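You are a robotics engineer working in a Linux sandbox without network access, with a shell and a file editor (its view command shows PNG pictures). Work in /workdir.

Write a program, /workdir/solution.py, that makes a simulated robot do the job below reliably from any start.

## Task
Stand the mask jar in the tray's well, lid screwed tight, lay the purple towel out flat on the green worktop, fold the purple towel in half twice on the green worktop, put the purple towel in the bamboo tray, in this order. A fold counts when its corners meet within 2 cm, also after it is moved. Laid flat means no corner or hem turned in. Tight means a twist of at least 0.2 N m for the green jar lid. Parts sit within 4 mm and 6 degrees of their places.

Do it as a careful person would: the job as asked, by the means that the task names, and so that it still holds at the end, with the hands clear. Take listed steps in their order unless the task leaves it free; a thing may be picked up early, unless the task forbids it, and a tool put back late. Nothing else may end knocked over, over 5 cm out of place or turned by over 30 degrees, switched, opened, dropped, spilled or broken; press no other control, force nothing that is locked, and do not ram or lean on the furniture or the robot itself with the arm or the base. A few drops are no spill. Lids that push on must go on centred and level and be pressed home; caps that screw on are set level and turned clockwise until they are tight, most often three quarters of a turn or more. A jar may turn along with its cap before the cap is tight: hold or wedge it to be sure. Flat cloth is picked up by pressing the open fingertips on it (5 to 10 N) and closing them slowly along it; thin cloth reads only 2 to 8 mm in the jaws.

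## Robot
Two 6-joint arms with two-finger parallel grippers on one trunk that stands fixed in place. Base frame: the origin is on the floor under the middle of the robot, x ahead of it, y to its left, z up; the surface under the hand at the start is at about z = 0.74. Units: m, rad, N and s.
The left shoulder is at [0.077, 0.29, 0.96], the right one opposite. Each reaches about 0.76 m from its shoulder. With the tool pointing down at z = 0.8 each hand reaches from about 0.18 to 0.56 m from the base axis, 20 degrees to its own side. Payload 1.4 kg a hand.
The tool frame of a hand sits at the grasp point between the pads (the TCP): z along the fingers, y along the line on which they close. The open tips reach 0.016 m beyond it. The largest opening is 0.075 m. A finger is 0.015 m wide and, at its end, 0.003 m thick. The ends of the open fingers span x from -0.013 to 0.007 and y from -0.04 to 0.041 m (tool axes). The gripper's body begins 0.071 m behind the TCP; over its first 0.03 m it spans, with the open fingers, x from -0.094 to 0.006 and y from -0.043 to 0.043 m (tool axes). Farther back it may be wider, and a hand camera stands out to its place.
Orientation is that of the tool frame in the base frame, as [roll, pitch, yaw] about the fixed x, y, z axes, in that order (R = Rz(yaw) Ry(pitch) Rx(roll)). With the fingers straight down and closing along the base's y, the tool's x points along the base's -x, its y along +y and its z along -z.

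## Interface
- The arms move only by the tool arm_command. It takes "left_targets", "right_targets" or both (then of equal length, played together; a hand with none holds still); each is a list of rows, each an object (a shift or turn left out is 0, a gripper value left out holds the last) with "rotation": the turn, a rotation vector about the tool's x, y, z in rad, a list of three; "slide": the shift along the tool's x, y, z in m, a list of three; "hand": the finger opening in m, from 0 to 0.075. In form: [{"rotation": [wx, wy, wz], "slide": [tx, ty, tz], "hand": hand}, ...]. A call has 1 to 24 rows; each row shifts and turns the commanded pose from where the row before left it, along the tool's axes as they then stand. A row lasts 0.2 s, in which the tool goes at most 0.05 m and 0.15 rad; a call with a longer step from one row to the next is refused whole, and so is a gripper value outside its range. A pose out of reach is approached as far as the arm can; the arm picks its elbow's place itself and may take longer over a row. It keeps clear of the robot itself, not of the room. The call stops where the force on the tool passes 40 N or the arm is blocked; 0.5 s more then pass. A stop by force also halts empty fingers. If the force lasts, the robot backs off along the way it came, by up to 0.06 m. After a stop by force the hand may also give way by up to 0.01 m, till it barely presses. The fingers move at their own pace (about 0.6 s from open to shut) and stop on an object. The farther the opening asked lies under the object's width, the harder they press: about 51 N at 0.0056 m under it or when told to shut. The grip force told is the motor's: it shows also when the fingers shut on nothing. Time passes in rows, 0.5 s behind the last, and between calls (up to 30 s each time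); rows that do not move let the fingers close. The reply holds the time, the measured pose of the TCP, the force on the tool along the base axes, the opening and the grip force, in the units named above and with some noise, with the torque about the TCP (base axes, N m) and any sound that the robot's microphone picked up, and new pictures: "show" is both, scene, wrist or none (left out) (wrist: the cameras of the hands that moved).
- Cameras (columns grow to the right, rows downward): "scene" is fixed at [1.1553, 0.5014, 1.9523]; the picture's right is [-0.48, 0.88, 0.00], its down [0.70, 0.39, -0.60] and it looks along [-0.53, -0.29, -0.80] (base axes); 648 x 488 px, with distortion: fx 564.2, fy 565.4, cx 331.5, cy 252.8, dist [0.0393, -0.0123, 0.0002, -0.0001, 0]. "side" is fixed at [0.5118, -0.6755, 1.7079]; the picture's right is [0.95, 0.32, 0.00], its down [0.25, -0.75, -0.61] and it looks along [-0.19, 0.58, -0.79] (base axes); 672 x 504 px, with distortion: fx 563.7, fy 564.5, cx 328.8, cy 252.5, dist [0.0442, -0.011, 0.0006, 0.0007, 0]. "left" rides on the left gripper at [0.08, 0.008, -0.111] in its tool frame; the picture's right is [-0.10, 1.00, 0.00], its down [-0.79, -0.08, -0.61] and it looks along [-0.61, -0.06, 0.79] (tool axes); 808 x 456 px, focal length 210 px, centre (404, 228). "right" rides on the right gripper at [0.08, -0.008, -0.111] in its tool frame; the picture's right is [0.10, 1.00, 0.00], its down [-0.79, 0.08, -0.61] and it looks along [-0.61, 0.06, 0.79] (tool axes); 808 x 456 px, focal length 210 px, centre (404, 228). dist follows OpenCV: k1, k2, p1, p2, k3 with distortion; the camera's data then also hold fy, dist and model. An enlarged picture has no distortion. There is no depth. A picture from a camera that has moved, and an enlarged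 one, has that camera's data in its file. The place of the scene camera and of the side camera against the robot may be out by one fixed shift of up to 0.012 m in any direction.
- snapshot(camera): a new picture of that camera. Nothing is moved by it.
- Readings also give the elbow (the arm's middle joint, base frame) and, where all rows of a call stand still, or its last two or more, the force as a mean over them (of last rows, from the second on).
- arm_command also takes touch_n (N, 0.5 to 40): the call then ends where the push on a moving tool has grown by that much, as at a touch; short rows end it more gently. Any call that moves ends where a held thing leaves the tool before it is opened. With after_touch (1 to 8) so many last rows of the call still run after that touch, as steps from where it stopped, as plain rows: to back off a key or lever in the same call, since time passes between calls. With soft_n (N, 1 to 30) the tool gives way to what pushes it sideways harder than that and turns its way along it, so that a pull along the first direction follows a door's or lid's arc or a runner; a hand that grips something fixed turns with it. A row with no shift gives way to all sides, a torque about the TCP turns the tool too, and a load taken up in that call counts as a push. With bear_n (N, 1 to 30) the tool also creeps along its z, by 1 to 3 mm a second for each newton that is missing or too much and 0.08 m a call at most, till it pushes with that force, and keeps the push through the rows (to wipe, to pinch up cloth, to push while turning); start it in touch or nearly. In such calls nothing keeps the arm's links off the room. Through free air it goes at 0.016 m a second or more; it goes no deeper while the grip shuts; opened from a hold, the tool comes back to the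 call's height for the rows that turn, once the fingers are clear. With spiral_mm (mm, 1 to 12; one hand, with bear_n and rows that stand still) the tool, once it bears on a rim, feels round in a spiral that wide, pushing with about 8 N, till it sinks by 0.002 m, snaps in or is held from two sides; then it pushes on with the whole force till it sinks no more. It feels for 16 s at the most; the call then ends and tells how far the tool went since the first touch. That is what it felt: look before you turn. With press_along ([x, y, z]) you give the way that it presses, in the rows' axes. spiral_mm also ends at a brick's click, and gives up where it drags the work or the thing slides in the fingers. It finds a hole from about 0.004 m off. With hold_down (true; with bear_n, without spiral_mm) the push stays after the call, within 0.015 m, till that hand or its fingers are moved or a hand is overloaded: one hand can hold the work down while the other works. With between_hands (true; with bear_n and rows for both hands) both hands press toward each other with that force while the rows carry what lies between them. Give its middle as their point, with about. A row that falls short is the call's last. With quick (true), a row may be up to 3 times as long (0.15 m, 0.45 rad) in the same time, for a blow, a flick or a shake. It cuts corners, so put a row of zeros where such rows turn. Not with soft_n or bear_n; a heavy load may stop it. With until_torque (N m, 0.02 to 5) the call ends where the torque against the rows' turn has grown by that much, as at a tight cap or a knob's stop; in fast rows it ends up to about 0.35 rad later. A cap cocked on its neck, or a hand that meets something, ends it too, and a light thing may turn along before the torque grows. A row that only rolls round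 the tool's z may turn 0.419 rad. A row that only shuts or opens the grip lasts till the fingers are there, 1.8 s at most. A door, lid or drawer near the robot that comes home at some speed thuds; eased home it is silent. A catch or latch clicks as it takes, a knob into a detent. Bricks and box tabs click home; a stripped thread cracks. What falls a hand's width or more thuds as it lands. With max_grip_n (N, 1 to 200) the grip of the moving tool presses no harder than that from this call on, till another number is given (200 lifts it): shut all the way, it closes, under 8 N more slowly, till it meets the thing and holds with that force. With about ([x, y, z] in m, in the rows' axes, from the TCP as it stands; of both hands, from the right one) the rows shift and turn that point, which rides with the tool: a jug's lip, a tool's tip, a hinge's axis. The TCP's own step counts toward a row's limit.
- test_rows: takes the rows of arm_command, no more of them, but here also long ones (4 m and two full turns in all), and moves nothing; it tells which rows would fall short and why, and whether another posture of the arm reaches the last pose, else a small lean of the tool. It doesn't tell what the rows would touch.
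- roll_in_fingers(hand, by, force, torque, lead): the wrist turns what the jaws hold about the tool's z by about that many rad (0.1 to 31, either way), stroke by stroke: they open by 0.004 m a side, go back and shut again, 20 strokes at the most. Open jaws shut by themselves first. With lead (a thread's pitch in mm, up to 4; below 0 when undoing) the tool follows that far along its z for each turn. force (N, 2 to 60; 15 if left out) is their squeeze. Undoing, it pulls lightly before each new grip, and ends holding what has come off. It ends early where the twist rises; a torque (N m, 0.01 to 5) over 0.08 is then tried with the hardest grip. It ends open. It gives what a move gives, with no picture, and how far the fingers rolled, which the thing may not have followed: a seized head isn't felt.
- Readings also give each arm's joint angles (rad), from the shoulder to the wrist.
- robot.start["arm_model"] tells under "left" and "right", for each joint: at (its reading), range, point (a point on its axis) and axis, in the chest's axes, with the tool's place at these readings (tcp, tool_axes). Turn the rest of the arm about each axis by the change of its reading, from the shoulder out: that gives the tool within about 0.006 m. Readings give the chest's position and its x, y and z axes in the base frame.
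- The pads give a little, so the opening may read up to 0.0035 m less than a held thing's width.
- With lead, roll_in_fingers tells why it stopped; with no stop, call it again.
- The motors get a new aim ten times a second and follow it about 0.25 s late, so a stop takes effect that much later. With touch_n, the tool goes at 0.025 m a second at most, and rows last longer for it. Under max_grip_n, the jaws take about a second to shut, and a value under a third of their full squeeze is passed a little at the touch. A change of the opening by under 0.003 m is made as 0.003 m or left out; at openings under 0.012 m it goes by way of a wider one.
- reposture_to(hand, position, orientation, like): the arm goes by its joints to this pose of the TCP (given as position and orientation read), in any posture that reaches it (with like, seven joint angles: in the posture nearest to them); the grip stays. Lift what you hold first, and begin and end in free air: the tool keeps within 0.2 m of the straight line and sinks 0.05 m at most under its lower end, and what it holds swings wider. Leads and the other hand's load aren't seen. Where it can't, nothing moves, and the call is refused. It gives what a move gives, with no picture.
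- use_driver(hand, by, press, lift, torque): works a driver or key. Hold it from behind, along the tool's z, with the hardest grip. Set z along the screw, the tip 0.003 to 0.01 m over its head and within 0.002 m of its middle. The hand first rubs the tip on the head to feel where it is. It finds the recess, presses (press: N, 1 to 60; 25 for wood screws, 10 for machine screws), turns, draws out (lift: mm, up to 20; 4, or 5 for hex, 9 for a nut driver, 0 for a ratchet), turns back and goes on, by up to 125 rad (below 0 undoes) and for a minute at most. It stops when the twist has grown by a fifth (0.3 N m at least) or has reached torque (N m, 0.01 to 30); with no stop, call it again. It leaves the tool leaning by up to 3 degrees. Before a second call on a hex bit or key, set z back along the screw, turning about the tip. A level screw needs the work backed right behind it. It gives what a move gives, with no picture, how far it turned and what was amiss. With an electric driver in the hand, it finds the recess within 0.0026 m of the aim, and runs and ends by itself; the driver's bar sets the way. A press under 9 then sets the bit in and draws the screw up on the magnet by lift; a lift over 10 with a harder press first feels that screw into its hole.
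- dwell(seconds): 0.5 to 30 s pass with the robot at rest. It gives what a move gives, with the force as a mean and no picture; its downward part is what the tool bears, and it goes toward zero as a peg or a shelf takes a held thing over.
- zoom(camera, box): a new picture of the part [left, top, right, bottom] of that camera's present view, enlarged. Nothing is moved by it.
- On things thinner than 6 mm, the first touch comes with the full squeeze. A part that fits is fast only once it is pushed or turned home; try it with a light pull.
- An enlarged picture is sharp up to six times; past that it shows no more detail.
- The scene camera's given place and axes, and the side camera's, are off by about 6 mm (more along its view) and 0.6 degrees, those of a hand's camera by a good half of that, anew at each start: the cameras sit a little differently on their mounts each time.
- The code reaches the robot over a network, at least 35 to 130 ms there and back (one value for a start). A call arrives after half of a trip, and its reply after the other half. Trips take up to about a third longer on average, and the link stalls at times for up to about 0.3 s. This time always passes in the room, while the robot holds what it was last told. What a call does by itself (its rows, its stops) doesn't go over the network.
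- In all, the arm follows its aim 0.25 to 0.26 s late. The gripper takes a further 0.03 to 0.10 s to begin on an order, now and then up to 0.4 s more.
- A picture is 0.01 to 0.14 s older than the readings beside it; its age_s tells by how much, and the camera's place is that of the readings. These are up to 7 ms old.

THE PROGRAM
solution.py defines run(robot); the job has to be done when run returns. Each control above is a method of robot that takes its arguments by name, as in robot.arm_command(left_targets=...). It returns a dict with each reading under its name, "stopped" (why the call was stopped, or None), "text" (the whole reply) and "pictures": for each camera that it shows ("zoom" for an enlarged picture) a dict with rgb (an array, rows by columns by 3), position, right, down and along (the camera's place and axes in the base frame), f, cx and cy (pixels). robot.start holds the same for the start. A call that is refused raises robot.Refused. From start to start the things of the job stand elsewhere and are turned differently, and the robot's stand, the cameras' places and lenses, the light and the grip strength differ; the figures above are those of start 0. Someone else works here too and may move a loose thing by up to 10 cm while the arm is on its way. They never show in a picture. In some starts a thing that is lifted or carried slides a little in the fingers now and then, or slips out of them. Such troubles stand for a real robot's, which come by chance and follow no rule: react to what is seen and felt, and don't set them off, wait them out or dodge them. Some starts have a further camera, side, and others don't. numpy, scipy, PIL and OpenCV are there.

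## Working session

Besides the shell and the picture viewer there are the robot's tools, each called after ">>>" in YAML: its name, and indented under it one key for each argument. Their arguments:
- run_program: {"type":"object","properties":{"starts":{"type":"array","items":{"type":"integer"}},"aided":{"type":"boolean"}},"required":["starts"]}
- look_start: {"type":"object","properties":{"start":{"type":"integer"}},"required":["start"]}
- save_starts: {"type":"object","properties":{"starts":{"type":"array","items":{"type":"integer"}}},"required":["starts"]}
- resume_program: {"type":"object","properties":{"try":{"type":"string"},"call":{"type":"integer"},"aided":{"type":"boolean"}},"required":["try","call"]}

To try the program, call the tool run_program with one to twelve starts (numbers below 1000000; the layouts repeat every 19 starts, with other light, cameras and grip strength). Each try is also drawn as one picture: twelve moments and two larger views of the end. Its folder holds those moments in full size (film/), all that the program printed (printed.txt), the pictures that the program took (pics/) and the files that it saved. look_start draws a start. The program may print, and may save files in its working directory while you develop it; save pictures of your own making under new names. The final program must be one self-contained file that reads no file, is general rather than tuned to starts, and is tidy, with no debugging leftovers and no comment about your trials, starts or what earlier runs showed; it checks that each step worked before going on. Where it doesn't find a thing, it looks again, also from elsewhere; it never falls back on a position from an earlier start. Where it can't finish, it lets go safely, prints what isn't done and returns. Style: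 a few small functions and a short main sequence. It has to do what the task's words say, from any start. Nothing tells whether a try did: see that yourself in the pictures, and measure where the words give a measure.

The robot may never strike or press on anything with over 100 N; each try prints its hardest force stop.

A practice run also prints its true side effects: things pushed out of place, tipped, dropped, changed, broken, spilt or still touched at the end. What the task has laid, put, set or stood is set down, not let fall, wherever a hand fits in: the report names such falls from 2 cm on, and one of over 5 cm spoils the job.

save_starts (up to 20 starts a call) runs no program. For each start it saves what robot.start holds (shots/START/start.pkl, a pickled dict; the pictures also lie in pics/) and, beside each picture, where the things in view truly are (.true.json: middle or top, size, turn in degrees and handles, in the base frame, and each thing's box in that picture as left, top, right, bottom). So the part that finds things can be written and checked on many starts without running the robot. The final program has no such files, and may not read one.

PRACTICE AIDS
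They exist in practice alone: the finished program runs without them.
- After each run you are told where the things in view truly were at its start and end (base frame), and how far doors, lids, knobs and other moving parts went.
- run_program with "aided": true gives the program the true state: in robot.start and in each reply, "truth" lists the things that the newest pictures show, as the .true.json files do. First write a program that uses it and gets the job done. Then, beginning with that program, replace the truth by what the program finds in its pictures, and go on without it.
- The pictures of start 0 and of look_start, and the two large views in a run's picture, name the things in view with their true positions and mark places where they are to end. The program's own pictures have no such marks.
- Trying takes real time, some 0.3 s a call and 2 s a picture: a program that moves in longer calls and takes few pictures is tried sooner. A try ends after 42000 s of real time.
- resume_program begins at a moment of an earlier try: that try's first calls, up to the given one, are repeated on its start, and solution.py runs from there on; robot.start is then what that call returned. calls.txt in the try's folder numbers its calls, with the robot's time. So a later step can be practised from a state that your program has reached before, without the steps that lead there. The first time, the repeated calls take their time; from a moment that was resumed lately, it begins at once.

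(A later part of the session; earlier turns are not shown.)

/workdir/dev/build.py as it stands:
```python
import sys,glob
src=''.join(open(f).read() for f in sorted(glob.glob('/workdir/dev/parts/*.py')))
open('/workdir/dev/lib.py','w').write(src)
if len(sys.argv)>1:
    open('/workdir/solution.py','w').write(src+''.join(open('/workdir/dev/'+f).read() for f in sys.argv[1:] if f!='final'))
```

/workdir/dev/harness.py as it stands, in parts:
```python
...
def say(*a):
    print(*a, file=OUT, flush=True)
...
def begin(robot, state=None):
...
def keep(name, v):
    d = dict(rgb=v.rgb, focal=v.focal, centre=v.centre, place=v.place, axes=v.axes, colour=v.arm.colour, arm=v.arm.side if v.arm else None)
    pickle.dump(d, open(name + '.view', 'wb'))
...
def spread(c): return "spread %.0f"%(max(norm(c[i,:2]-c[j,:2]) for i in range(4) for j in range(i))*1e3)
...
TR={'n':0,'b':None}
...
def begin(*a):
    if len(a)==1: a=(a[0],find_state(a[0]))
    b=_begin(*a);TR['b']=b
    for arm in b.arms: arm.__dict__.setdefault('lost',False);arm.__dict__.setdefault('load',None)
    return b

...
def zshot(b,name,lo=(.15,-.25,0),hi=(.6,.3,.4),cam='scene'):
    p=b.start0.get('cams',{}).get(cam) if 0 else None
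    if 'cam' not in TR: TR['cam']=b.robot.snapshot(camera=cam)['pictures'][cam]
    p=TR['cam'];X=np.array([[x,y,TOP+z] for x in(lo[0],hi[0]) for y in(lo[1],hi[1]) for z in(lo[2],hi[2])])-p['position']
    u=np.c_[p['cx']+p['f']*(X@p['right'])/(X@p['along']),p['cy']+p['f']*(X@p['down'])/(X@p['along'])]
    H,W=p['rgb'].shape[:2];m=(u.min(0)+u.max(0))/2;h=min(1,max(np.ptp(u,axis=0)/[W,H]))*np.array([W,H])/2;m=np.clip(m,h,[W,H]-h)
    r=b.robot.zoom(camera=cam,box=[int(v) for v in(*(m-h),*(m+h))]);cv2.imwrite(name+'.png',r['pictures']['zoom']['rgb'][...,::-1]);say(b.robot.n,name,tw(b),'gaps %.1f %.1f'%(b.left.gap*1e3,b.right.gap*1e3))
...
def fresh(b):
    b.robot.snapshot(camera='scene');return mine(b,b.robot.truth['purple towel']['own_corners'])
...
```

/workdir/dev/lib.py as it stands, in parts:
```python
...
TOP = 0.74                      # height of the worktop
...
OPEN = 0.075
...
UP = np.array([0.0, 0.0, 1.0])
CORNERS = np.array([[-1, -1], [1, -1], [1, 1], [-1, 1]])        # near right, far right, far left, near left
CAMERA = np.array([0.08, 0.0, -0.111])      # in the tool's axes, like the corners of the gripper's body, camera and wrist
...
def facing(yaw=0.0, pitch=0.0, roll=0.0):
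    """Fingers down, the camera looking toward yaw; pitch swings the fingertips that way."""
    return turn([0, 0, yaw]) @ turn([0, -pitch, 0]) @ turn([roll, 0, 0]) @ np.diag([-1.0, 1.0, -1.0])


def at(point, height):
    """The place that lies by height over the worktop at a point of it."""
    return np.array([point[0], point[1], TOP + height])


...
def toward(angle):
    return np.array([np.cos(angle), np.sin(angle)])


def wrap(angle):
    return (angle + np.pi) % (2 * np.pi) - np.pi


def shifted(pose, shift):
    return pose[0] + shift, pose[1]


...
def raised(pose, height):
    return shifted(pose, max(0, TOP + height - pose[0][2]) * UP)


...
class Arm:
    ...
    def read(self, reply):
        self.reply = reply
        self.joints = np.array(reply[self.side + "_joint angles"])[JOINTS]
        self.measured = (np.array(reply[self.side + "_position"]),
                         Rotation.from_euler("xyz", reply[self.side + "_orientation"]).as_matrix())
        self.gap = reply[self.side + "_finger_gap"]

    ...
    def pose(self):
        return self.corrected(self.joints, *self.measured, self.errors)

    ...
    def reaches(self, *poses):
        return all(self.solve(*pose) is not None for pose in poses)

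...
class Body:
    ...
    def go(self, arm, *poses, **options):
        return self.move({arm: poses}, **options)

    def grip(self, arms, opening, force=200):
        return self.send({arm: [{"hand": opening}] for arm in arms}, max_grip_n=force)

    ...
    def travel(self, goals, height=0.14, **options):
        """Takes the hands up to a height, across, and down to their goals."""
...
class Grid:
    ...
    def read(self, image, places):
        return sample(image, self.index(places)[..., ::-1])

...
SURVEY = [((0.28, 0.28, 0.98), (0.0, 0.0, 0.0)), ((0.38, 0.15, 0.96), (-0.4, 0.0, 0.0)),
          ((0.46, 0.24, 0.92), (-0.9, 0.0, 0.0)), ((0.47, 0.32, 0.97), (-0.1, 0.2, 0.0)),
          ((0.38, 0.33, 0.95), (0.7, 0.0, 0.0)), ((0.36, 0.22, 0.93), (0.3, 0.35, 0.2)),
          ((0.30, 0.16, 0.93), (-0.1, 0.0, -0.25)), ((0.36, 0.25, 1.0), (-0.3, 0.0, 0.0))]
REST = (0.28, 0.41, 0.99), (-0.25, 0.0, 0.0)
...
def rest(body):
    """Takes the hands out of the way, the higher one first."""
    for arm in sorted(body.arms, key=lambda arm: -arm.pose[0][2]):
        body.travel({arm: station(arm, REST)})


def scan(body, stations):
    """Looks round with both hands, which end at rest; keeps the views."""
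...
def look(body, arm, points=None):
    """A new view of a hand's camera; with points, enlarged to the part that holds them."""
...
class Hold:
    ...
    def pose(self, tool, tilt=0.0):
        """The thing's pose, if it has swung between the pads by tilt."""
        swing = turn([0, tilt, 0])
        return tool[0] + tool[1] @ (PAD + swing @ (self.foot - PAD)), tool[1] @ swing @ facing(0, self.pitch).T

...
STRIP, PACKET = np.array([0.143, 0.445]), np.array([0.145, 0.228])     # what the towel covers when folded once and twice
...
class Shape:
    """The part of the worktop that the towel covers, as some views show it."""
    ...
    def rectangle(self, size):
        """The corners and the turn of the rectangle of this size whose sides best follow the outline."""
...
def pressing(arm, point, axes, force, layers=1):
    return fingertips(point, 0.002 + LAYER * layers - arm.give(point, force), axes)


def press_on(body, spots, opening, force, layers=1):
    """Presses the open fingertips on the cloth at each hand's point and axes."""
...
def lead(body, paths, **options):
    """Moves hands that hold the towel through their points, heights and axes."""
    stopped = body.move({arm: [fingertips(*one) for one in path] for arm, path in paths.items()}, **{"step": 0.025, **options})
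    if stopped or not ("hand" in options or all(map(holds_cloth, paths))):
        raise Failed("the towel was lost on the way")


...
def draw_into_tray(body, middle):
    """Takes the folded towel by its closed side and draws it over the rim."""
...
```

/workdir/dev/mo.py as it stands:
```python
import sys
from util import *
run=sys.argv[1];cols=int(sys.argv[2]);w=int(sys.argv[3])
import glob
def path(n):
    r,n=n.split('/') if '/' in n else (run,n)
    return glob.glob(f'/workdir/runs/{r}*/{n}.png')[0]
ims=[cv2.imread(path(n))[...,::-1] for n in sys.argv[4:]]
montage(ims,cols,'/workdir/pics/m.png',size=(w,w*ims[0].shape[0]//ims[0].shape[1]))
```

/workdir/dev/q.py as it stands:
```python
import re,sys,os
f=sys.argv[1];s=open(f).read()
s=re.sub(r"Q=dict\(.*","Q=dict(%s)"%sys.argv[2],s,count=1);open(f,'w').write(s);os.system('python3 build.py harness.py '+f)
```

```bash
cd /workdir/dev; cat parts/b_vision.py; ls /workdir/runs/102_start9 | tr '\n' ' ' | cut -c1-900
```

```text
# ---------------------------------------------------------------- pictures

HAND_OUTLINE = np.array([[-0.34, -0.21], [0.36, -0.21], [0.93, 0.36], [0.7, 0.9], [0.5, 1.2], [-0.5, 1.2],
                         [-0.75, 0.8], [-0.96, 0.34]])       # where a hand's camera sees its own gripper
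GREY = np.array([-0.21, -0.14])                              # the tint of white, grey and black things


def chroma(rgb, blur=0.8):
    """Log ratios of green to red and to blue: they hardly change with shade."""
    logs = np.log(cv2.GaussianBlur(rgb.astype(np.float32), (0, 0), blur) + 8)
    return logs[..., 1:2] - logs[..., 0::2]


class View:
    """A picture of a hand's camera, with that camera's true pose."""

    def __init__(self, picture, arm):
        self.rgb, self.arm, self.joints = picture["rgb"], arm, arm.joints
        self.focal, self.centre = picture["f"], np.array([picture["cx"], picture["cy"]]) - 0.5
        self.given = (np.array(picture["position"], float),
                      square_up(np.c_[picture["right"], picture["down"], picture["along"]]))
        self.place, self.axes = self.posed(arm.errors)

    def posed(self, errors):
        return self.arm.corrected(self.joints, *self.given, errors, mount=True)

    @cached_property
    def tint(self):
        """Chroma against the worktop's."""
        return chroma(self.rgb) - self.arm.colour

    def pixels(self, points):
        seen = (np.asarray(points, float) - self.place) @ self.axes
        return self.centre + self.focal * seen[..., :2] / np.maximum(seen[..., 2:], 1e-3)

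    def rays(self, pixels):
        flat = (np.asarray(pixels, float) - self.centre) / self.focal
        return np.concatenate([flat, np.ones_like(flat[..., :1])], -1) @ self.axes.T

    def ground(self, pixels, height=0.0):
        rays = self.rays(pixels)
        return self.place[:2] + rays[..., :2] * (TOP + height - self.place[2]) / rays[..., 2:]

    def beside_hand(self):
        mask = np.ones(self.rgb.shape[:2], np.uint8)
        cv2.fillPoly(mask, [np.round(self.centre + self.focal * HAND_OUTLINE).astype(np.int32)], 0)
        return mask

    def beside_frame(self):
        """Where the robot's own frame doesn't hide the worktop."""
        rays = self.rays(np.moveaxis(np.indices(self.rgb.shape[:2])[::-1], 0, -1))
        drop = max(self.place[2] - TOP - 0.05, 0)
        return (self.place[0] - BAR - 0.005) * -rays[..., 2] + drop * rays[..., 0] > 0

    @cached_property
    def clear(self):
        """Where the picture shows something other than the black parts of the robot."""
        dark = cv2.GaussianBlur(self.rgb, (0, 0), 1).max(2) < 95
        dark &= norm(self.tint - GREY) < 0.25
        dark = cv2.morphologyEx(dark.astype(np.uint8), cv2.MORPH_OPEN, np.ones((3, 3)))
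        return cv2.dilate(dark, np.ones((5, 5))) == 0


def sample(image, pixels, outside=0.0):
    return ndimage.map_coordinates(image.astype(np.float32), [pixels[..., 1], pixels[..., 0]], order=1, cval=outside)


class Grid:
    """A map of the worktop's plane as an array: rows along x, columns along y."""

    def __init__(self, low=(0.05, -0.65), high=(1.0, 0.7), cell=0.002):
        self.low, self.cell = np.array(low), cell
        self.shape = tuple(np.ceil((np.array(high) - low) / cell).astype(int))
        self.points = self.place(np.moveaxis(np.indices(self.shape), 0, -1))

    def place(self, index):
        return self.low + self.cell * np.asarray(index)

    def index(self, place):
        return (np.asarray(place)[..., :2] - self.low) / self.cell

    def read(self, image, places):
        return sample(image, self.index(places)[..., ::-1])

    def warp(self, view, image, height=0.0):
        pixels = view.pixels(np.dstack([self.points, np.full(self.shape, TOP + height)])).astype(np.float32)
        return cv2.remap(image.astype(np.float32), pixels, None, cv2.INTER_LINEAR)

    def share(self, views, test, height=0.0):
        """For each cell, the share of the views that see it in which it passes the test, and their number."""
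        passed, seen = np.zeros(self.shape), np.zeros(self.shape)
        for view in views:
            passed += self.warp(view, test(view) & view.clear, height)
            seen += self.warp(view, view.clear, height)
        return passed / np.maximum(seen, 0.5), seen


def worktop_colour(views):
    """The commonest chroma of what lies in front of the robot."""
    points = Grid((0.3, -0.15), (0.7, 0.38), 0.01).points.reshape(-1, 2)
    colours = []
    for view in views:
        pixels = view.pixels(np.c_[points, np.full(len(points), TOP)])
        pixels = pixels[(sample(view.beside_hand(), pixels) > 0.9) & (sample(view.rgb[..., 1], pixels) > 70)]
        colours.append(chroma(view.rgb)[tuple(pixels.astype(int).T[::-1])])
    colours = np.concatenate(colours)
    return np.median(colours[norm(colours - np.median(colours, axis=0)) < 0.08], axis=0)


def is_worktop(view):
    return norm(view.tint) < 0.09


def largest(mask, counted=True):
    """The connected part of a mask that has most of the counted cells."""
    labels, count = ndimage.label(mask)
    return labels == 1 + np.argmax(np.bincount(labels[mask & counted], minlength=2)[1:]) if count else mask


def box_round(points):
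    """The corners of the smallest rectangle that holds the points."""
    return cv2.boxPoints(cv2.minAreaRect(np.float32(points * 1000))) / 1000 if len(points) else np.zeros((4, 2))


def steepest(image, points, normals, reach, width=2.0):
    """Along each normal, where the image rises most: that pixel, the rise, and the values before and after it."""
    steps = np.arange(-reach - width, reach + width + 0.01, 0.5)
    values = sample(image, points[:, None] + normals[:, None] * steps[:, None], np.nan)
    span = int(4 * width)
    rise = np.nan_to_num(values[:, span:] - values[:, :-span], nan=-1e3)
    best, rows = rise.argmax(1), np.arange(len(points))
    near = np.clip(best[:, None] + np.arange(-4, 5), 0, rise.shape[1] - 1)
    weight = np.maximum(rise[rows[:, None], near] - 0.6 * rise[rows, best, None], 1e-9)
    offset = -reach + 0.5 * (weight * near).sum(1) / weight.sum(1)
    inside = (best > 0) & (best < rise.shape[1] - 1) & (rise.min(1) > -1e3)
    return points + normals * offset[:, None], np.where(inside, rise[rows, best], 0.0)


def pixel_normals(view, points, along, across):
    """The pixels of points on a line, and unit normals to it in the picture on the side of across."""
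    pixels = view.pixels(points)
    normals = unit(view.pixels(points + 1e-3 * along) - pixels)[:, ::-1] * [1, -1]
    side = np.sign(((view.pixels(points + 1e-3 * across) - pixels) * normals).sum(1))
    return pixels, normals * side[:, None]


# ---------------------------------------------------------------- calibration

SURVEY = [((0.28, 0.28, 0.98), (0.0, 0.0, 0.0)), ((0.38, 0.15, 0.96), (-0.4, 0.0, 0.0)),
          ((0.46, 0.24, 0.92), (-0.9, 0.0, 0.0)), ((0.47, 0.32, 0.97), (-0.1, 0.2, 0.0)),
          ((0.38, 0.33, 0.95), (0.7, 0.0, 0.0)), ((0.36, 0.22, 0.93), (0.3, 0.35, 0.2)),
          ((0.30, 0.16, 0.93), (-0.1, 0.0, -0.25)), ((0.36, 0.25, 1.0), (-0.3, 0.0, 0.0))]
REST = (0.28, 0.41, 0.99), (-0.25, 0.0, 0.0)
FINGERTIPS = np.array([[0.0042, -0.0395, 0.016], [0.0045, 0.0391, 0.016]])   # as the camera sees the open fingers' ends
ERROR_SIZES = np.r_[[0.007] * 3, [0.05] * 3, [0.015] * 3, [0.01] * 2, [0.005] * 3, [0.005] * 3]
PLAY = np.r_[[0.0015] * 3, [0.0004] * 3]


class Worktop:
    """The worktop's rectangle: its turn, and how far its near, far, right and left edges lie from the origin."""

    def __init__(self, numbers):
        self.numbers = np.array(numbers, float)
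        self.near, self.far, self.right, self.left = numbers[1:]
        self.axes = turn([0, 0, numbers[0]])

    def edge(self, which, shares):
        """Points along one edge, its direction, and the way inward."""
        across, along = (0, 1) if which < 2 else (1, 0)
        low, high = self.numbers[1 + 2 * along:3 + 2 * along]
        points = (self.numbers[1 + which] * self.axes[:, across] + TOP * UP
                  + np.outer(low + shares * (high - low), self.axes[:, along]))
        return points, self.axes[:, along], self.axes[:, across] * (-1) ** which

    def room(self, places):
        """How far places lie inside the edges."""
        local = np.asarray(places)[..., :2] @ self.axes[:2, :2]
        return np.minimum(local - [self.near, self.right], [self.far, self.left] - local).min(-1)


def rough_worktop(views):
    grid = Grid(cell=0.004)
    green = grid.share(views, is_worktop)[0] > 0.4
    green = largest(ndimage.binary_opening(green, iterations=2))
    if green.sum() * grid.cell ** 2 < 0.2:
        raise Failed("the green worktop was not found")
    places = grid.points[green]
    angle = (np.radians(cv2.minAreaRect(places.astype(np.float32))[2]) + np.pi / 4) % (np.pi / 2) - np.pi / 4
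    local = places @ turn([0, 0, angle])[:2, :2]
    return Worktop(np.r_[angle, np.percentile(local, [0.1, 99.9], axis=0).T.ravel()])


def worktop_edges(views, worktop, reach):
    """Rows of view, edge and the ray in the camera's axes, for the points at which the views show an edge."""
    found = []
    for number, view in enumerate(views):
        green = cv2.GaussianBlur(view.rgb.astype(np.float32) @ np.float32([-0.6, 1, -0.4]), (0, 0), 0.7)
        clear, plain = view.beside_hand() & view.beside_frame(), is_worktop(view)
        for which in range(4):
            points, along, inward = worktop.edge(which, np.linspace(0.03, 0.97, 50))
            pixels, normals = pixel_normals(view, points, along, inward)
            pixels, rise = steepest(green, pixels, normals, reach)
            good = (rise > 8) & (sample(plain, pixels + 6 * normals) > 0.9) & (sample(clear, pixels - 3 * normals) > 0.9)
            rays = view.rays(pixels[good]) @ view.axes
            found.append(np.c_[np.tile([number, which], (len(rays), 1)), rays])
    return np.concatenate(found)


def shared_features(views):
    """Rows of two views and the rays, in their cameras' axes, to a feature that both show."""
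    sift, matcher = cv2.SIFT_create(700, contrastThreshold=0.015, enable_precise_upscale=True), cv2.BFMatcher()
    marks, rays, found = [], [], []
    for view in views:
        mask = view.beside_hand() & view.clear
        keys, mark = sift.detectAndCompute(cv2.cvtColor(view.rgb, cv2.COLOR_RGB2GRAY), mask)
        marks.append(mark)
        rays.append(view.rays(np.reshape([key.pt for key in keys], (-1, 2))) @ view.axes)
    for i in range(len(views)):
        for j in range(i):
            if min(len(rays[i]), len(rays[j])) > 10:
                pairs = sorted((a.distance / (b.distance + 1e-6), a.queryIdx, a.trainIdx)
                               for a, b in matcher.knnMatch(marks[i], marks[j], k=2))
                found += [np.r_[i, j, rays[i][a], rays[j][b]] for ratio, a, b in pairs[:80] if ratio < 0.72]
    return np.array(found)


def seen_fingertips(views):
    """The rays, in the camera's axes, to the ends of the open fingers, which stay put while all else moves."""
    image = np.median([view.rgb[185:245, 320:490].max(2) for view in views], axis=0).astype(np.float32)
    image = cv2.resize(image, None, fx=4, fy=4, interpolation=cv2.INTER_CUBIC)
    dark = image < (np.percentile(image, 3) + np.median(image)) / 2
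    tips = []
    for first in (0, 340):
        rows, columns = np.nonzero(largest(dark[:, first:first + 340]))
        end = rows < rows.min() + 8
        tips.append([320 + (first + columns[end].mean() - 1.5) / 4, 185 + (rows.min() - 2) / 4])
    return (np.array(tips) - views[0].centre) / views[0].focal


def calibrate(arms, views):
    """Fits the arms' errors, so that all views agree on their features and on a level, square worktop."""
    pairs = shared_features(views)
    first, second = pairs[:, :2].astype(int).T
    owner = [arms.index(view.arm) for view in views]
    tips = [seen_fingertips([view for view in views if view.arm is arm]) for arm in arms]
    sizes = np.r_[ERROR_SIZES, ERROR_SIZES, np.ones(5), np.tile(PLAY, len(views))]
    focal, edges = views[0].focal, np.zeros((0, 5))

    def cameras(x):
        poses = [view.posed(x[17 * k:17 * k + 17]) for view, k in zip(views, owner)]
        return np.array([pose[0] for pose in poses]), np.array([pose[1] for pose in poses])

    def tip_misses(x):
        misses = []
        for k, arm in enumerate(arms):
            view, errors = views[owner.index(k)], x[17 * k:17 * k + 17]
            tool, camera = arm.corrected(view.joints, *arm.chain(view.joints)[:2], errors), view.posed(errors)
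            seen = (tool[0] + FINGERTIPS @ tool[1].T - camera[0]) @ camera[1]
            misses.append((seen[:, :2] / seen[:, 2:] - tips[k]).ravel() * focal)
        return np.concatenate(misses)

    def misses(x, places, axes):
        play = x[39:].reshape(-1, 6)
        places, axes = places + play[:, 3:], Rotation.from_rotvec(play[:, :3]).as_matrix() @ axes
        a, b = np.einsum("nij,nj->ni", axes[first], pairs[:, 2:5]), np.einsum("nij,nj->ni", axes[second], pairs[:, 5:])
        base = places[first] - places[second]
        across_a, across_b = np.cross(base, a), np.cross(base, b)
        features = (across_a * b).sum(1) / np.hypot(norm(across_a), norm(across_b) + 1e-9)
        number, which = edges[:, :2].astype(int).T
        lines = [Worktop(x[34:39]).edge(k, np.zeros(1)) for k in range(4)]
        point, along = np.array([line[0][0] for line in lines]), np.array([line[1] for line in lines])
        plane = np.einsum("nji,nj->ni", axes[number], np.cross(point[which] - places[number], along[which]))
        return focal * np.r_[features, (plane * edges[:, 2:]).sum(1) / norm(plane[:, :2])]

    def adjust(x, scales):
        for scale in scales:
            posed, nudges = cameras(x), 1e-6 * np.eye(len(x))
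            now, tip = misses(x, *posed), tip_misses(x)
            slope = np.stack([misses(x + d, *(cameras(x + d) if k < 34 else posed)) - now
                              for k, d in enumerate(nudges)], 1) / 1e-6
            tip_slope = np.stack([tip_misses(x + d) - tip if k < 34 else 0 * tip for k, d in enumerate(nudges)], 1) / 1e-6
            weight = 0.5 * scale ** 2 / (scale ** 2 + now ** 2) ** 2
            tip_weight = 4 / (1 + (tip / 10) ** 2)
            prior = np.where(sizes < 1, sizes ** -2, 0)
            x = x - np.linalg.solve((slope.T * weight) @ slope + (tip_slope.T * tip_weight) @ tip_slope + np.diag(prior + 10),
                                    slope.T @ (weight * now) + tip_slope.T @ (tip_weight * tip) + prior * x)
        for k, arm in enumerate(arms):
            arm.errors = x[17 * k:17 * k + 17]
        for view, play in zip(views, x[39:].reshape(-1, 6)):
            place, axes = view.posed(view.arm.errors)
            view.place, view.axes = place + play[3:], turn(play[:3]) @ axes
        return x, now

    x, _ = adjust(np.zeros(len(sizes)), (25, 15, 8, 4, 2, 1, 1))
    x[34:39] = rough_worktop(views).numbers
    for reach, scales in ((14, (6, 3, 2)), (5, (1.5, 1, 0.7, 0.7))):
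        edges = worktop_edges(views, Worktop(x[34:39]), reach)
        x, left = adjust(x, scales)
    if (abs(left[:len(pairs)]) < 1).sum() < 200 or (abs(left[len(pairs):]) < 1).sum() < 150:
        raise Failed("the hands' cameras could not be calibrated")
    return Worktop(x[34:39])


def station(arm, numbers):
    """The pose that is given for the left hand, mirrored for the right one."""
    (x, y, z), (yaw, pitch, roll) = numbers
    return np.array([x, arm.sign * y, z]), facing(arm.sign * yaw, pitch, arm.sign * roll)


def rest(body):
    """Takes the hands out of the way, the higher one first."""
    for arm in sorted(body.arms, key=lambda arm: -arm.pose[0][2]):
        body.travel({arm: station(arm, REST)})


def scan(body, stations):
    """Looks round with both hands, which end at rest; keeps the views."""
    body.views = []
    for one in stations:
        body.travel({arm: station(arm, one) for arm in body.arms}, rest=2, hand=OPEN, show="wrist")
        body.views += [View(body.reply["pictures"][arm.side], arm) for arm in body.arms]
    return body.views


def survey(body):
    """The first look round, by which the hands are calibrated."""
    views = scan(body, SURVEY + [REST])
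    for arm in body.arms:
        arm.colour = worktop_colour([view for view in views if view.arm is arm])
    body.worktop = calibrate(body.arms, views)
    body.tray = Tray(body)
    return views


def look_round(body):
    """Looks anew where everything is; a tray that is covered is taken to be where it last showed."""
    scan(body, (SURVEY[1], SURVEY[3], REST))
    with suppress(Failed):
        body.tray = Tray(body)


def look(body, arm, points=None):
    """A new view of a hand's camera; with points, enlarged to the part that holds them."""
    if points is None:
        return View(body.robot.snapshot(camera=arm.side)["pictures"][arm.side], arm)
    whole = look(body, arm)
    pixels, size = whole.pixels(points), np.array(whole.rgb.shape[1::-1])
    half = np.clip((np.ptp(pixels, axis=0) / size).max(), 1 / 6, 1) * size / 2
    middle = np.clip((pixels.min(0) + pixels.max(0)) / 2, half, size - half)
    box = [int(round(edge)) for edge in (*(middle - half), *(middle + half))]
    return View(body.robot.zoom(camera=arm.side, box=box)["pictures"]["zoom"], arm)
b291.png b291.view b514.png b514.view b651.png b651.view c247.png c247.true c247.view c249.png c249.true c249.view c255.png c255.true c255.view c257.png c257.true c257.view c260.png c260.true c260.view c262.png c262.true c262.view c273.png c273.true c273.view c279.png c279.true c279.view c293.png c293.true c293.view c470.png c470.true c470.view c472.png c472.true c472.view c478.png c478.true c478.view c480.png c480.true c480.view c483.png c483.true c483.view c485.png c485.true c485.view c496.png c496.true c496.view c502.png c502.true c502.view c516.png c516.true c516.view c607.png c607.true c607.view c609.png c609.true c609.view c615.png c615.true c615.view c617.png c617.true c617.view c620.png c620.true c620.view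 c622.png c622.true c622.view c633.png c633.true c633.view c639.png c639.true c639.view c653.png c653.true c653.view calls.txt dev.txt film film.png l297.png l297.view l520.png 
```

```bash
cd /workdir/dev; cat > exp74.py <<'E'
Q=dict(views=1)
def lay(b,tag):
    c=fresh(b)
    if 'o' not in TR: TR['o']=np.argsort(c[:,2]);TR['c0']=c[TR['o']]
    c=c[TR['o']];d=(c-c[0]-(TR['c0']-TR['c0'][0]))[1:]*1e3;I=lambda a:np.round(a).astype(int).tolist()
    say(tag,'b',I(c[0,:2]*1e3),'z',I((c[:,2]-TOP)*1e3),'d-al',I(-d[:,0]),'d-ac',I(d[:,1]),'gap %.1f'%(b.right.gap*1e3))
def peer(b,arm,c,yaw,pitch,dist,h,name):
    axes=facing(yaw,pitch);cam=at(c-dist*toward(yaw),h);pose=(cam-axes@CAMERA,axes)
    if not arm.reaches(pose): return say(name,'no reach')
    b.travel({arm:pose},0.1,hand=OPEN,rest=2)
    v=look(b,arm,[at(c+.04*k,z) for k in CORNERS for z in(0,.03)]);keep(name,v);cv2.imwrite(name+'.png',v.rgb[::-1,::-1,::-1]);say(name,np.round(pose[0]-TOP*UP,3))
def run(robot):
    b=begin(robot)
    try:
        shape=Shape(b,scan(b,(SURVEY[1], SURVEY[3], REST)),.015);corners,angle=shape.rectangle(PACKET);middle=corners.mean(0)
        b.closed+=wrap(2*(angle-b.closed))/2
        c=fresh(b)[:,:2].mean(0);lay(b,'start')
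        if Q['views']:
            peer(b,b.left,c,-1.57,.5,.2,.11,'v1');peer(b,b.left,c,-1.57,.85,.2,.05,'v2');peer(b,b.left,c,-1.3,-.2,.08,.17,'v3');rest(b)
        arm,tray,angle=b.right,b.tray,b.closed+np.pi/2
        point=middle+(PACKET[0]/2-0.021)*toward(b.closed)-0.03*toward(angle)
        press_on(b,{arm:(point,facing(angle,0,0.15))},OPEN,12,layers=2);lay(b,'press');b.grip([arm],0,30);lay(b,'shut')
        goal,axes=tray.hollow-0.018*tray.along,facing(tray.angle-0.12);say('hollow',tray.hollow,'point',point)
        lead(b,{arm:[(point,0.025,facing(angle))]},step=.02,rest=0);lay(b,'lift')
        for by,height in ((0.16, 0.06), (0.12, 0.073), (.09,.075),(0.06, 0.077),(.04,.074), (0.02, 0.07),(0,.057), (-.016,.046),(-0.032, 0.035)):
            lead(b,{arm:[(goal+by*tray.left,height,axes)]},step=.02,rest=0);lay(b,f'by {by}')
            if by in(.12,.04,0,-.032): zshot(b,f'z{by}',(.18,-.45,0),(.48,-.1,.1))
        b.grip([arm],OPEN);lay(b,'open')
        b.go(arm,*(shifted(arm.aimed,[*(-0.03*tray.left),height]) for height in(0.012,0.08)),step=0.015);lay(b,'end')
        if Q['views']:
            c=fresh(b)[:,:2].mean(0);peer(b,arm,c,-1.3,-.2,.08,.18,'v4')
    except Exception:
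        import traceback;say(traceback.format_exc())
E
python3 q.py exp74.py "views=1"
```

```text
(no output)
```

>>> resume_program:
  try: "102_start9"
  call: 317
  aided: true

```text
start 9: the program ran to its end; ended at 575 s after 54 calls; force stops 0; side effects: none; picture: runs/103_start9/film.png
truly, at the start (base frame, m): mask jar middle [0.371, 0.307, 0.764], turned 146.0 degrees; green jar lid middle [0.294, 0.088, 0.747], turned -149.0 degrees; purple towel middle [0.428, 0.023, 0.763], its own corners [[0.337, -0.041, 0.743], [0.503, -0.078, 0.743], [0.504, 0.11, 0.756], [0.35, -0.041, 0.781]], 26% lying open; green worktop top [0.485, -0.062, 0.74], turned -90.0 degrees; tray top [0.351, -0.397, 0.745], turned -90.0 degrees; bamboo tray middle [0.387, -0.397, 0.753], turned -90.0 degrees; tester wipe middle [0.454, 0.467, 0.804], its own corners [[0.423, 0.5, 0.803], [0.425, 0.44, 0.803], [0.485, 0.434, 0.803], [0.483, 0.494, 0.803]], 100% lying open; compact lid middle [0.355, 0.52, 0.814], turned to -0.0 degrees (shut 0.0, open 115.0); blush compact middle [0.355, 0.52, 0.805], turned -90.0 degrees
truly, at the end (base frame, m): mask jar middle [0.519, -0.397, 0.769], turned 6.0 degrees; green jar lid middle [0.519, -0.397, 0.791], turned -111.0 degrees; purple towel middle [0.35, -0.404, 0.758], its own corners [[0.242, -0.36, 0.76], [0.241, -0.349, 0.768], [0.249, -0.336, 0.748], [0.246, -0.344, 0.756]], 28% lying open; green worktop top [0.485, -0.062, 0.74], turned -90.0 degrees; tray top [0.35, -0.397, 0.745], turned -90.0 degrees; bamboo tray middle [0.386, -0.397, 0.753], turned -90.0 degrees; compact lid middle [0.355, 0.52, 0.814], turned to -0.0 degrees (shut 0.0, open 115.0); blush compact middle [0.355, 0.52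, 0.805], turned -90.0 degrees; tester wipe middle [0.454, 0.467, 0.804], its own corners [[0.423, 0.5, 0.803], [0.425, 0.44, 0.803], [0.485, 0.434, 0.803], [0.483, 0.494, 0.803]], 100% lying open; stray mascara middle [0.445, 0.58, 0.86], turned 0.0 degrees; tester brush middle [0.388, 0.637, 0.808], turned 86.0 degrees; tester brush middle [0.388, 0.677, 0.808], turned 86.0 degrees; pink scent flask middle [0.325, -0.683, 0.774], turned -85.0 degrees; glass cloth middle [0.588, 0.538, 0.803], its own corners [[0.509, 0.61, 0.804], [0.517, 0.462, 0.803], [0.664, 0.467, 0.803], [0.656, 0.615, 0.803]], 100% lying open; atomiser pump middle [0.475, -0.703, 0.782], turned -90.0 degrees
truly, parts that move: compact lid turns from 0 (shut) to 115 (open) degrees: -0 at the start, -0 to -0 on the way, -0 at the end; shaker cup turns from 0 (shut) to 360 (open) degrees: -0 at the start, -0 to -0 on the way, -0 at the end
```

```bash
cd /workdir/dev; r=$(ls /workdir/runs | tail -1); cat /workdir/runs/$r/dev.txt | grep -v " z[-0]" | cut -c1-200; python3 mo.py $r 2 600 v1 v2 v3 v4 z0.12 z0.04 z0 z-0.032
```

```text
from /workdir/runs/102_start9/state_317.pkl
start b [251, -90] z [3, 11, 16, 25] d-al [0, 0, 0] d-ac [0, 0, 0] gap 75.1
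v1 [ 0.2 -0.   0.1]
v2 [ 0.2 -0.   0. ]
v3 [ 0.2 -0.1  0. ]
press b [251, -90] z [3, 11, 16, 25] d-al [-1, 0, 0] d-ac [0, 0, 0] gap 74.8
shut b [244, -109] z [3, 11, 15, 25] d-al [-1, -2, -1] d-ac [-1, -1, -2] gap 15.9
hollow [ 0.3 -0.4] point [ 0.3 -0.2]
lift b [235, -128] z [3, 11, 16, 24] d-al [-1, -3, -2] d-ac [-1, -1, -1] gap 14.0
by 0.16 b [233, -169] z [3, 10, 14, 19] d-al [-1, -4, -2] d-ac [-2, -2, -1] gap 10.5
by 0.12 b [235, -221] z [3, 9, 13, 17] d-al [-1, -4, -2] d-ac [-1, -2, 1] gap 10.5
by 0.09 b [236, -248] z [3, 9, 13, 18] d-al [-1, -4, -2] d-ac [-1, -2, 2] gap 10.5
by 0.06 b [238, -264] z [4, 15, 26, 28] d-al [-3, -6, -5] d-ac [-4, -3, 1] gap 10.5
by 0.04 b [233, -279] z [20, 35, 40, 47] d-al [-4, -7, -4] d-ac [-5, -9, -6] gap 10.5
by 0.02 b [232, -316] z [10, 15, 18, 23] d-al [-2, -4, -3] d-ac [-9, -12, -5] gap 10.5
by 0 b [233, -317] z [8, 16, 19, 26] d-al [-2, -4, -2] d-ac [-10, -13, -7] gap 10.5
by -0.016 b [232, -327] z [8, 16, 19, 27] d-al [-2, -5, -3] d-ac [-9, -13, -8] gap 10.5
by -0.032 b [232, -338] z [8, 16, 20, 28] d-al [-2, -4, -2] d-ac [-9, -12, -8] gap 10.5
open b [232, -338] z [8, 16, 20, 28] d-al [-1, -3, -1] d-ac [-8, -11, -7] gap 74.8
end b [232, -338] z [8, 16, 20, 28] d-al [-1, -3, -1] d-ac [-8, -11, -7] gap 74.8
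v4 [ 0.2 -0.3  0.1]
```

View /workdir/pics/m.png

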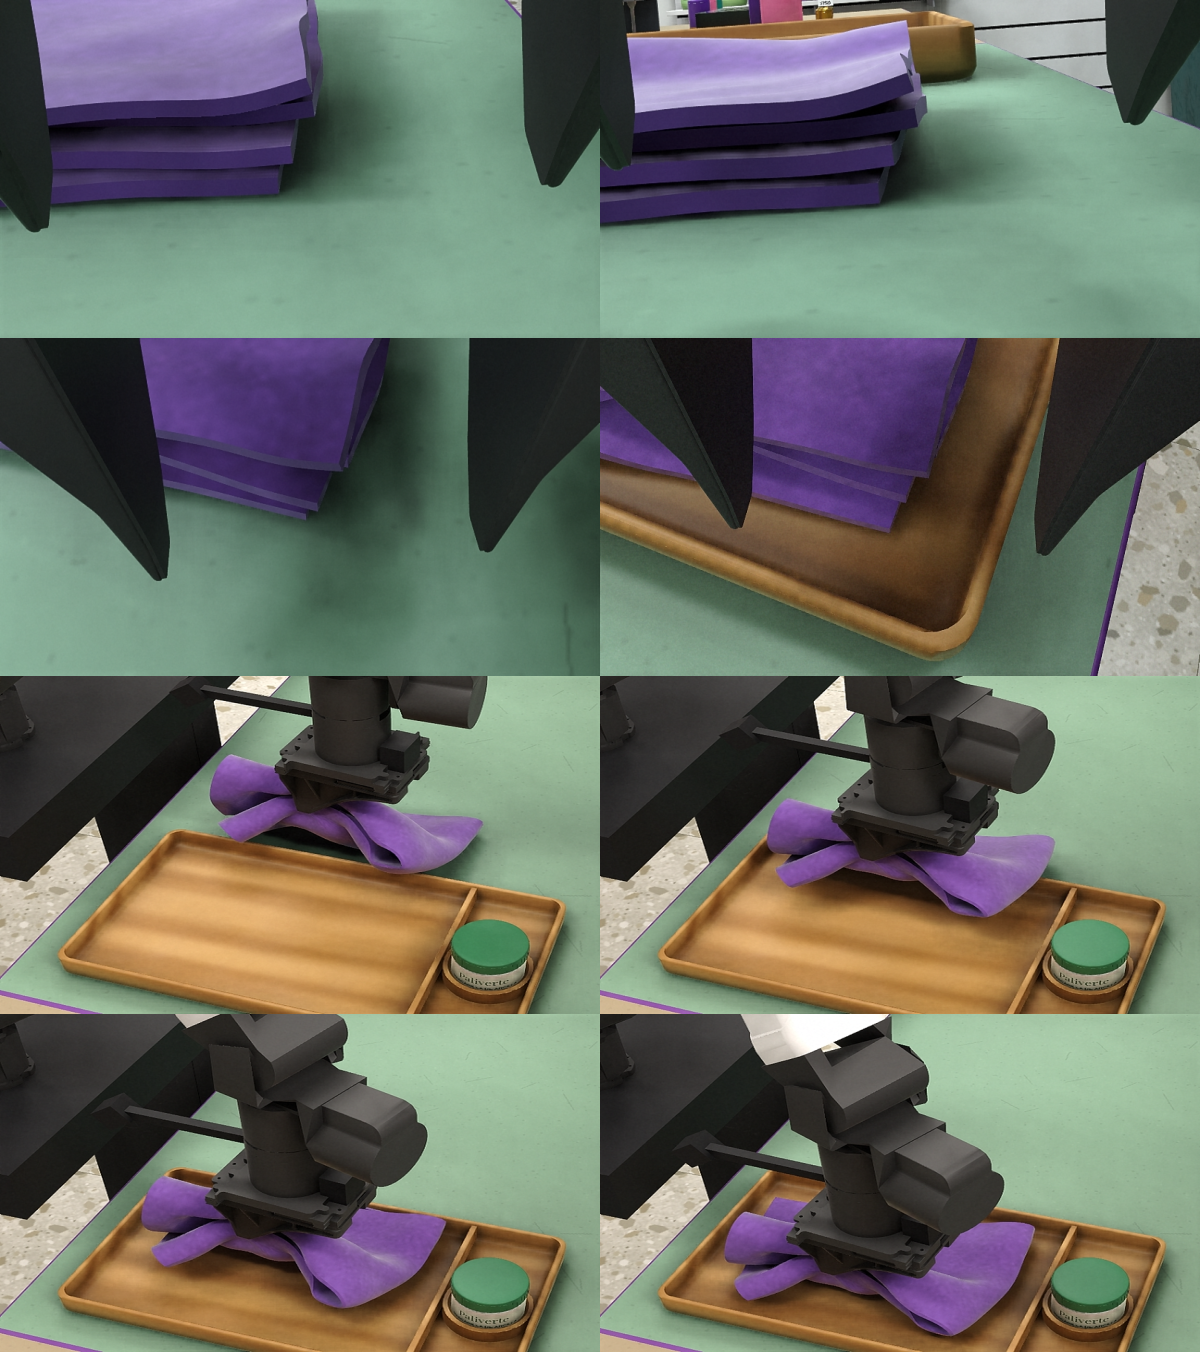

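```bash
cd /workdir/dev; cat > exp75.py <<'E'
Q=dict(by=.02)
def lay(b,tag):
    c=fresh(b)
    if 'o' not in TR: TR['o']=np.argsort(c[:,2])
    c=c[TR['o']];d=(c-c[0])[1:]*1e3;I=lambda a:np.round(a).astype(int).tolist()
    say(tag,'b',I((c[0,:2]-b.tray.hollow)*1e3),'z',I((c[:,2]-TOP)*1e3),'al',I(-d[:,0]),'ac',I(d[:,1]),spread(c))
    return c
def peer(b,arm,c,yaw,pitch,dist,h,name):
    axes=facing(yaw,pitch);cam=at(c-dist*toward(yaw),h);pose=(cam-axes@CAMERA,axes)
    if not arm.reaches(pose): return say(name,'no reach')
    b.travel({arm:pose},0.1,hand=OPEN,rest=2)
    v=look(b,arm,[at(c+.06*k,z) for k in CORNERS for z in(0,.03)]);keep(name,v);cv2.imwrite(name+'.png',v.rgb[::-1,::-1,::-1])
def run(robot):
    b=begin(robot)
    try:
        shape=Shape(b,scan(b,(SURVEY[1], SURVEY[3], REST)),.015);corners,angle=shape.rectangle(PACKET);middle=corners.mean(0)
        b.closed+=wrap(2*(angle-b.closed))/2
        lay(b,'start');draw_into_tray(b,middle);c=lay(b,'in');arm,tray=b.right,b.tray
        p=tray.hollow+[0.0,-.035];ax=facing(np.pi/2)
        press_on(b,{arm:(p,ax)},OPEN,5,6)
        gap=tray.hollow[1]+.09-c[0,1]
        def to(q): b.go(arm,pressing(arm,p+q,ax,5,6),step=.008)
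        for d in(0,.01,.02,.03): to([0,gap+d]);c=lay(b,f'left {d}')
        zshot(b,'z1',(.18,-.45,0),(.48,-.2,.05))
        to([0,gap+.005]);c=lay(b,'back');g2=tray.hollow[0]-.13-c[0,0]
        for d in(0,.01,.02): to([g2-d,gap+.005]);lay(b,f'near {d}')
        to([g2+.005,gap+.005]);lay(b,'back')
        b.go(arm,raised(arm.aimed,.08));c=lay(b,'end');peer(b,arm,c[:,:2].mean(0),-1.3,-.2,.08,.18,'v4')
    except Exception:
        import traceback;say(traceback.format_exc())
E
python3 q.py exp75.py "views=1"; cat > L.sh <<'E'
r=$(ls /workdir/runs | tail -1); grep -v -E " z[-0-9]|^from" /workdir/runs/$r/dev.txt | cut -c1-200; [ $# -gt 0 ] && python3 /workdir/dev/mo.py $r "$@"; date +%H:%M
E
```

```text
(no output)
```

>>> resume_program:
  try: "102_start9"
  call: 317
  aided: true

```text
start 9: the program ran to its end; ended at 573 s after 38 calls; force stops 0; side effects: none; picture: runs/104_start9/film.png
truly, at the start (base frame, m): mask jar middle [0.371, 0.307, 0.764], turned 146.0 degrees; green jar lid middle [0.294, 0.088, 0.747], turned -149.0 degrees; purple towel middle [0.428, 0.023, 0.763], its own corners [[0.337, -0.041, 0.743], [0.503, -0.078, 0.743], [0.504, 0.11, 0.756], [0.35, -0.041, 0.781]], 26% lying open; green worktop top [0.485, -0.062, 0.74], turned -90.0 degrees; tray top [0.351, -0.397, 0.745], turned -90.0 degrees; bamboo tray middle [0.387, -0.397, 0.753], turned -90.0 degrees; tester wipe middle [0.454, 0.467, 0.804], its own corners [[0.423, 0.5, 0.803], [0.425, 0.44, 0.803], [0.485, 0.434, 0.803], [0.483, 0.494, 0.803]], 100% lying open; compact lid middle [0.355, 0.52, 0.814], turned to -0.0 degrees (shut 0.0, open 115.0); blush compact middle [0.355, 0.52, 0.805], turned -90.0 degrees
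truly, at the end (base frame, m): mask jar middle [0.519, -0.397, 0.769], turned 6.0 degrees; green jar lid middle [0.519, -0.397, 0.791], turned -111.0 degrees; purple towel middle [0.324, -0.38, 0.757], its own corners [[0.222, -0.327, 0.759], [0.22, -0.315, 0.769], [0.227, -0.31, 0.748], [0.224, -0.312, 0.756]], 26% lying open; green worktop top [0.485, -0.062, 0.74], turned -90.0 degrees; tray top [0.35, -0.397, 0.745], turned -90.0 degrees; bamboo tray middle [0.386, -0.397, 0.753], turned -90.0 degrees; compact lid middle [0.355, 0.52, 0.814], turned to -0.0 degrees (shut 0.0, open 115.0); blush compact middle [0.355, 0.52, 0.805], turned -90.0 degrees; tester wipe middle [0.454, 0.467, 0.804], its own corners [[0.423, 0.5, 0.803], [0.425, 0.44, 0.803], [0.485, 0.434, 0.803], [0.483, 0.494, 0.803]], 100% lying open; stray mascara middle [0.445, 0.58, 0.86], turned 0.0 degrees; tester brush middle [0.388, 0.637, 0.808], turned 86.0 degrees; tester brush middle [0.388, 0.677, 0.808], turned 86.0 degrees; glass cloth middle [0.588, 0.538, 0.803], its own corners [[0.509, 0.61, 0.804], [0.517, 0.462, 0.803], [0.664, 0.467, 0.803], [0.656, 0.615, 0.803]], 100% lying open; pink scent flask middle [0.325, -0.683, 0.774], turned -85.0 degrees
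truly, parts that move: compact lid turns from 0 (shut) to 115 (open) degrees: -0 at the start, -0 to -0 on the way, -0 at the end
```

```bash
cd /workdir/dev; bash L.sh 2 600 z1 v4
```

```text
start b [-81, 311] z [3, 11, 16, 25] al [4, 10, 9] ac [0, -13, -6] spread 16
324 pinch r [318 -210 23] [0.01 0.21 -0.04] Fz 8.7 gap 13.5
325 drawn r [315 -432 54] [0.0 0.01 -0.1] Fz 0.5 gap 10.0
328 END at [228, -350] along [-4, -2, 2, 3] across [-11, -2, 13, 0] z [8, 16, 20, 28] spread 25
in b [-100, 62] z [8, 16, 20, 28] al [2, 6, 7] ac [-9, -24, -11] spread 25
left 0 b [-99, 79] z [8, 16, 20, 28] al [2, 6, 7] ac [-9, -24, -11] spread 25
left 0.01 b [-97, 88] z [8, 16, 20, 27] al [3, 7, 7] ac [-9, -24, -11] spread 25
left 0.02 b [-97, 89] z [8, 16, 19, 27] al [2, 7, 6] ac [-3, -18, -4] spread 19
left 0.03 b [-97, 89] z [8, 16, 21, 23] al [2, 5, 5] ac [0, -12, 0] spread 13
back b [-97, 89] z [8, 16, 19, 28] al [2, 5, 5] ac [-1, -16, -3] spread 17
near 0 b [-109, 89] z [8, 16, 19, 28] al [3, 7, 7] ac [-3, -17, -5] spread 18
near 0.01 b [-119, 89] z [8, 16, 19, 28] al [2, 7, 6] ac [-3, -18, -5] spread 19
near 0.02 b [-122, 89] z [8, 16, 19, 29] al [3, 5, 8] ac [-2, -17, -4] spread 18
back b [-122, 89] z [8, 16, 19, 29] al [3, 5, 8] ac [-2, -17, -4] spread 18
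end b [-122, 89] z [8, 16, 19, 29] al [3, 5, 7] ac [-2, -17, -5] spread 18
  ! 355 arm_command ["right hand out of reach, approached as far as the arm can: row 3 (row 3: the arm would meet the robot's body; short by 0.008 m and 0.0 rad)"]
Traceback (most recent call last):
  File "solution.py", line 2099, in run
    b.go(arm,raised(arm.aimed,.08));c=lay(b,'end');peer(b,arm,c[:,:2].mean(0),-1.3,-.2,.08,.18,'v4')
                                                   ~~~~^^^^^^^^^^^^^^^^^^^^^^^^^^^^^^^^^^^^^^^^^^^^^
  File "solution.py", line 2082, in peer
    b.travel({arm:pose},0.1,hand=OPEN,rest=2)
    ~~~~~~~~^^^^^^^^^^^^^^^^^^^^^^^^^^^^^^^^^
  File "solution.py", line 275, in travel
    raise Failed("a hand was stopped on its way")
<run_path>.Failed: a hand was stopped on its way

07:34Traceback (most recent call last):
  File "/workdir/dev/mo.py", line 8, in <module>
    ims=[cv2.imread(path(n))[...,::-1] for n in sys.argv[4:]]
                    ~~~~^^^
  File "/workdir/dev/mo.py", line 7, in path
    return glob.glob(f'/workdir/runs/{r}*/{n}.png')[0]
           ~~~~~~~~~~~~~~~~~~~~~~~~~~~~~~~~~~~~~~~~^^^
IndexError: list index out of range
```

```bash
cd /workdir/dev; python3 - <<'E'
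s=open('exp75.py').read()
s=s.replace("for d in(0,.01,.02,.03): to","for d in(.02,.03,.04,.05): to").replace("for d in(0,.01,.02): to([g2","for d in(.02,.03,.04): to([g2").replace("to([g2+.005,gap+.005])","zshot(b,'z2',(.18,-.45,0),(.48,-.2,.05));to([g2+.005,gap+.005])").replace(";peer(b,arm,c[:,:2].mean(0),-1.3,-.2,.08,.18,'v4')",";rest(b);zshot(b,'z3',(.18,-.45,0),(.48,-.2,.05))")
open('exp75.py','w').write(s)
E
python3 q.py exp75.py "views=1"
```

```text
(no output)
```

>>> resume_program:
  try: "102_start9"
  call: 317
  aided: true

```text
start 9: the program ran to its end; ended at 573 s after 40 calls; force stops 0; side effects: none; picture: runs/105_start9/film.png
truly, at the start (base frame, m): mask jar middle [0.371, 0.307, 0.764], turned 146.0 degrees; green jar lid middle [0.294, 0.088, 0.747], turned -149.0 degrees; purple towel middle [0.428, 0.023, 0.763], its own corners [[0.337, -0.041, 0.743], [0.503, -0.078, 0.743], [0.504, 0.11, 0.756], [0.35, -0.041, 0.781]], 26% lying open; green worktop top [0.485, -0.062, 0.74], turned -90.0 degrees; tray top [0.351, -0.397, 0.745], turned -90.0 degrees; bamboo tray middle [0.387, -0.397, 0.753], turned -90.0 degrees; tester wipe middle [0.454, 0.467, 0.804], its own corners [[0.423, 0.5, 0.803], [0.425, 0.44, 0.803], [0.485, 0.434, 0.803], [0.483, 0.494, 0.803]], 100% lying open; compact lid middle [0.355, 0.52, 0.814], turned to -0.0 degrees (shut 0.0, open 115.0); blush compact middle [0.355, 0.52, 0.805], turned -90.0 degrees
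truly, at the end (base frame, m): mask jar middle [0.519, -0.394, 0.769], turned 6.0 degrees; green jar lid middle [0.519, -0.394, 0.791], turned -112.0 degrees; purple towel middle [0.319, -0.379, 0.758], its own corners [[0.223, -0.326, 0.759], [0.218, -0.311, 0.781], [0.223, -0.309, 0.748], [0.223, -0.311, 0.754]], 26% lying open; green worktop top [0.485, -0.062, 0.74], turned -90.0 degrees; tray top [0.35, -0.392, 0.745], turned -91.0 degrees; compact lid middle [0.355, 0.52, 0.814], turned to -0.0 degrees (shut 0.0, open 115.0); blush compact middle [0.355, 0.52, 0.805], turned -90.0 degrees; tester wipe middle [0.454, 0.467, 0.804], its own corners [[0.423, 0.5, 0.803], [0.425, 0.44, 0.803], [0.485, 0.434, 0.803], [0.483, 0.494, 0.803]], 100% lying open; stray mascara middle [0.445, 0.58, 0.86], turned 0.0 degrees; bamboo tray middle [0.386, -0.392, 0.753], turned -91.0 degrees; tester brush middle [0.388, 0.637, 0.808], turned 86.0 degrees; tester brush middle [0.388, 0.677, 0.808], turned 86.0 degrees; pink scent flask middle [0.325, -0.683, 0.774], turned -85.0 degrees; glass cloth middle [0.588, 0.538, 0.803], its own corners [[0.509, 0.61, 0.804], [0.517, 0.462, 0.803], [0.664, 0.467, 0.803], [0.656, 0.615, 0.803]], 100% lying open; atomiser pump middle [0.475, -0.703, 0.782], turned -90.0 degrees; purple scent flask middle [0.341, -0.753, 0.774], turned -87.0 degrees
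truly, parts that move: compact lid turns from 0 (shut) to 115 (open) degrees: -0 at the start, -0 to -0 on the way, -0 at the end
```

```bash
cd /workdir/dev; bash L.sh 3 500 z1 z2 z3
```

```text
start b [-81, 311] z [3, 11, 16, 25] al [4, 10, 9] ac [0, -13, -6] spread 16
324 pinch r [318 -209 23] [0.01 0.21 -0.03] Fz 7.2 gap 13.8
325 drawn r [315 -432 55] [-0.0 0.01 -0.1] Fz 0.1 gap 9.2
328 END at [229, -351] along [-3, -1, 2, 3] across [-10, -2, 12, -1] z [8, 15, 20, 28] spread 23
in b [-99, 60] z [8, 15, 20, 28] al [2, 5, 6] ac [-8, -22, -9] spread 23
left 0.02 b [-95, 89] z [8, 16, 19, 28] al [1, 5, 3] ac [0, -14, 0] spread 15
left 0.03 b [-95, 89] z [8, 15, 21, 27] al [1, 4, 3] ac [0, -10, 0] spread 11
left 0.04 b [-95, 88] z [8, 14, 23, 22] al [1, 4, 3] ac [0, -7, 1] spread 8
left 0.05 b [-93, 93] z [8, 13, 24, 22] al [1, 5, 3] ac [2, -4, 3] spread 7
back b [-93, 93] z [8, 15, 19, 27] al [2, 5, 3] ac [-1, -14, -2] spread 15
near 0.02 b [-125, 89] z [8, 15, 19, 29] al [1, 1, 5] ac [-1, -16, -2] spread 16
near 0.03 b [-126, 90] z [8, 14, 19, 50] al [0, 0, 9] ac [-2, -17, -3] spread 17
near 0.04 b [-126, 90] z [8, 14, 20, 52] al [0, 0, 11] ac [-2, -17, -3] spread 18
back b [-126, 90] z [8, 14, 19, 41] al [0, 0, 5] ac [-2, -17, -2] spread 17
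end b [-126, 90] z [8, 14, 19, 41] al [0, 0, 5] ac [-2, -17, -2] spread 17
07:38
```

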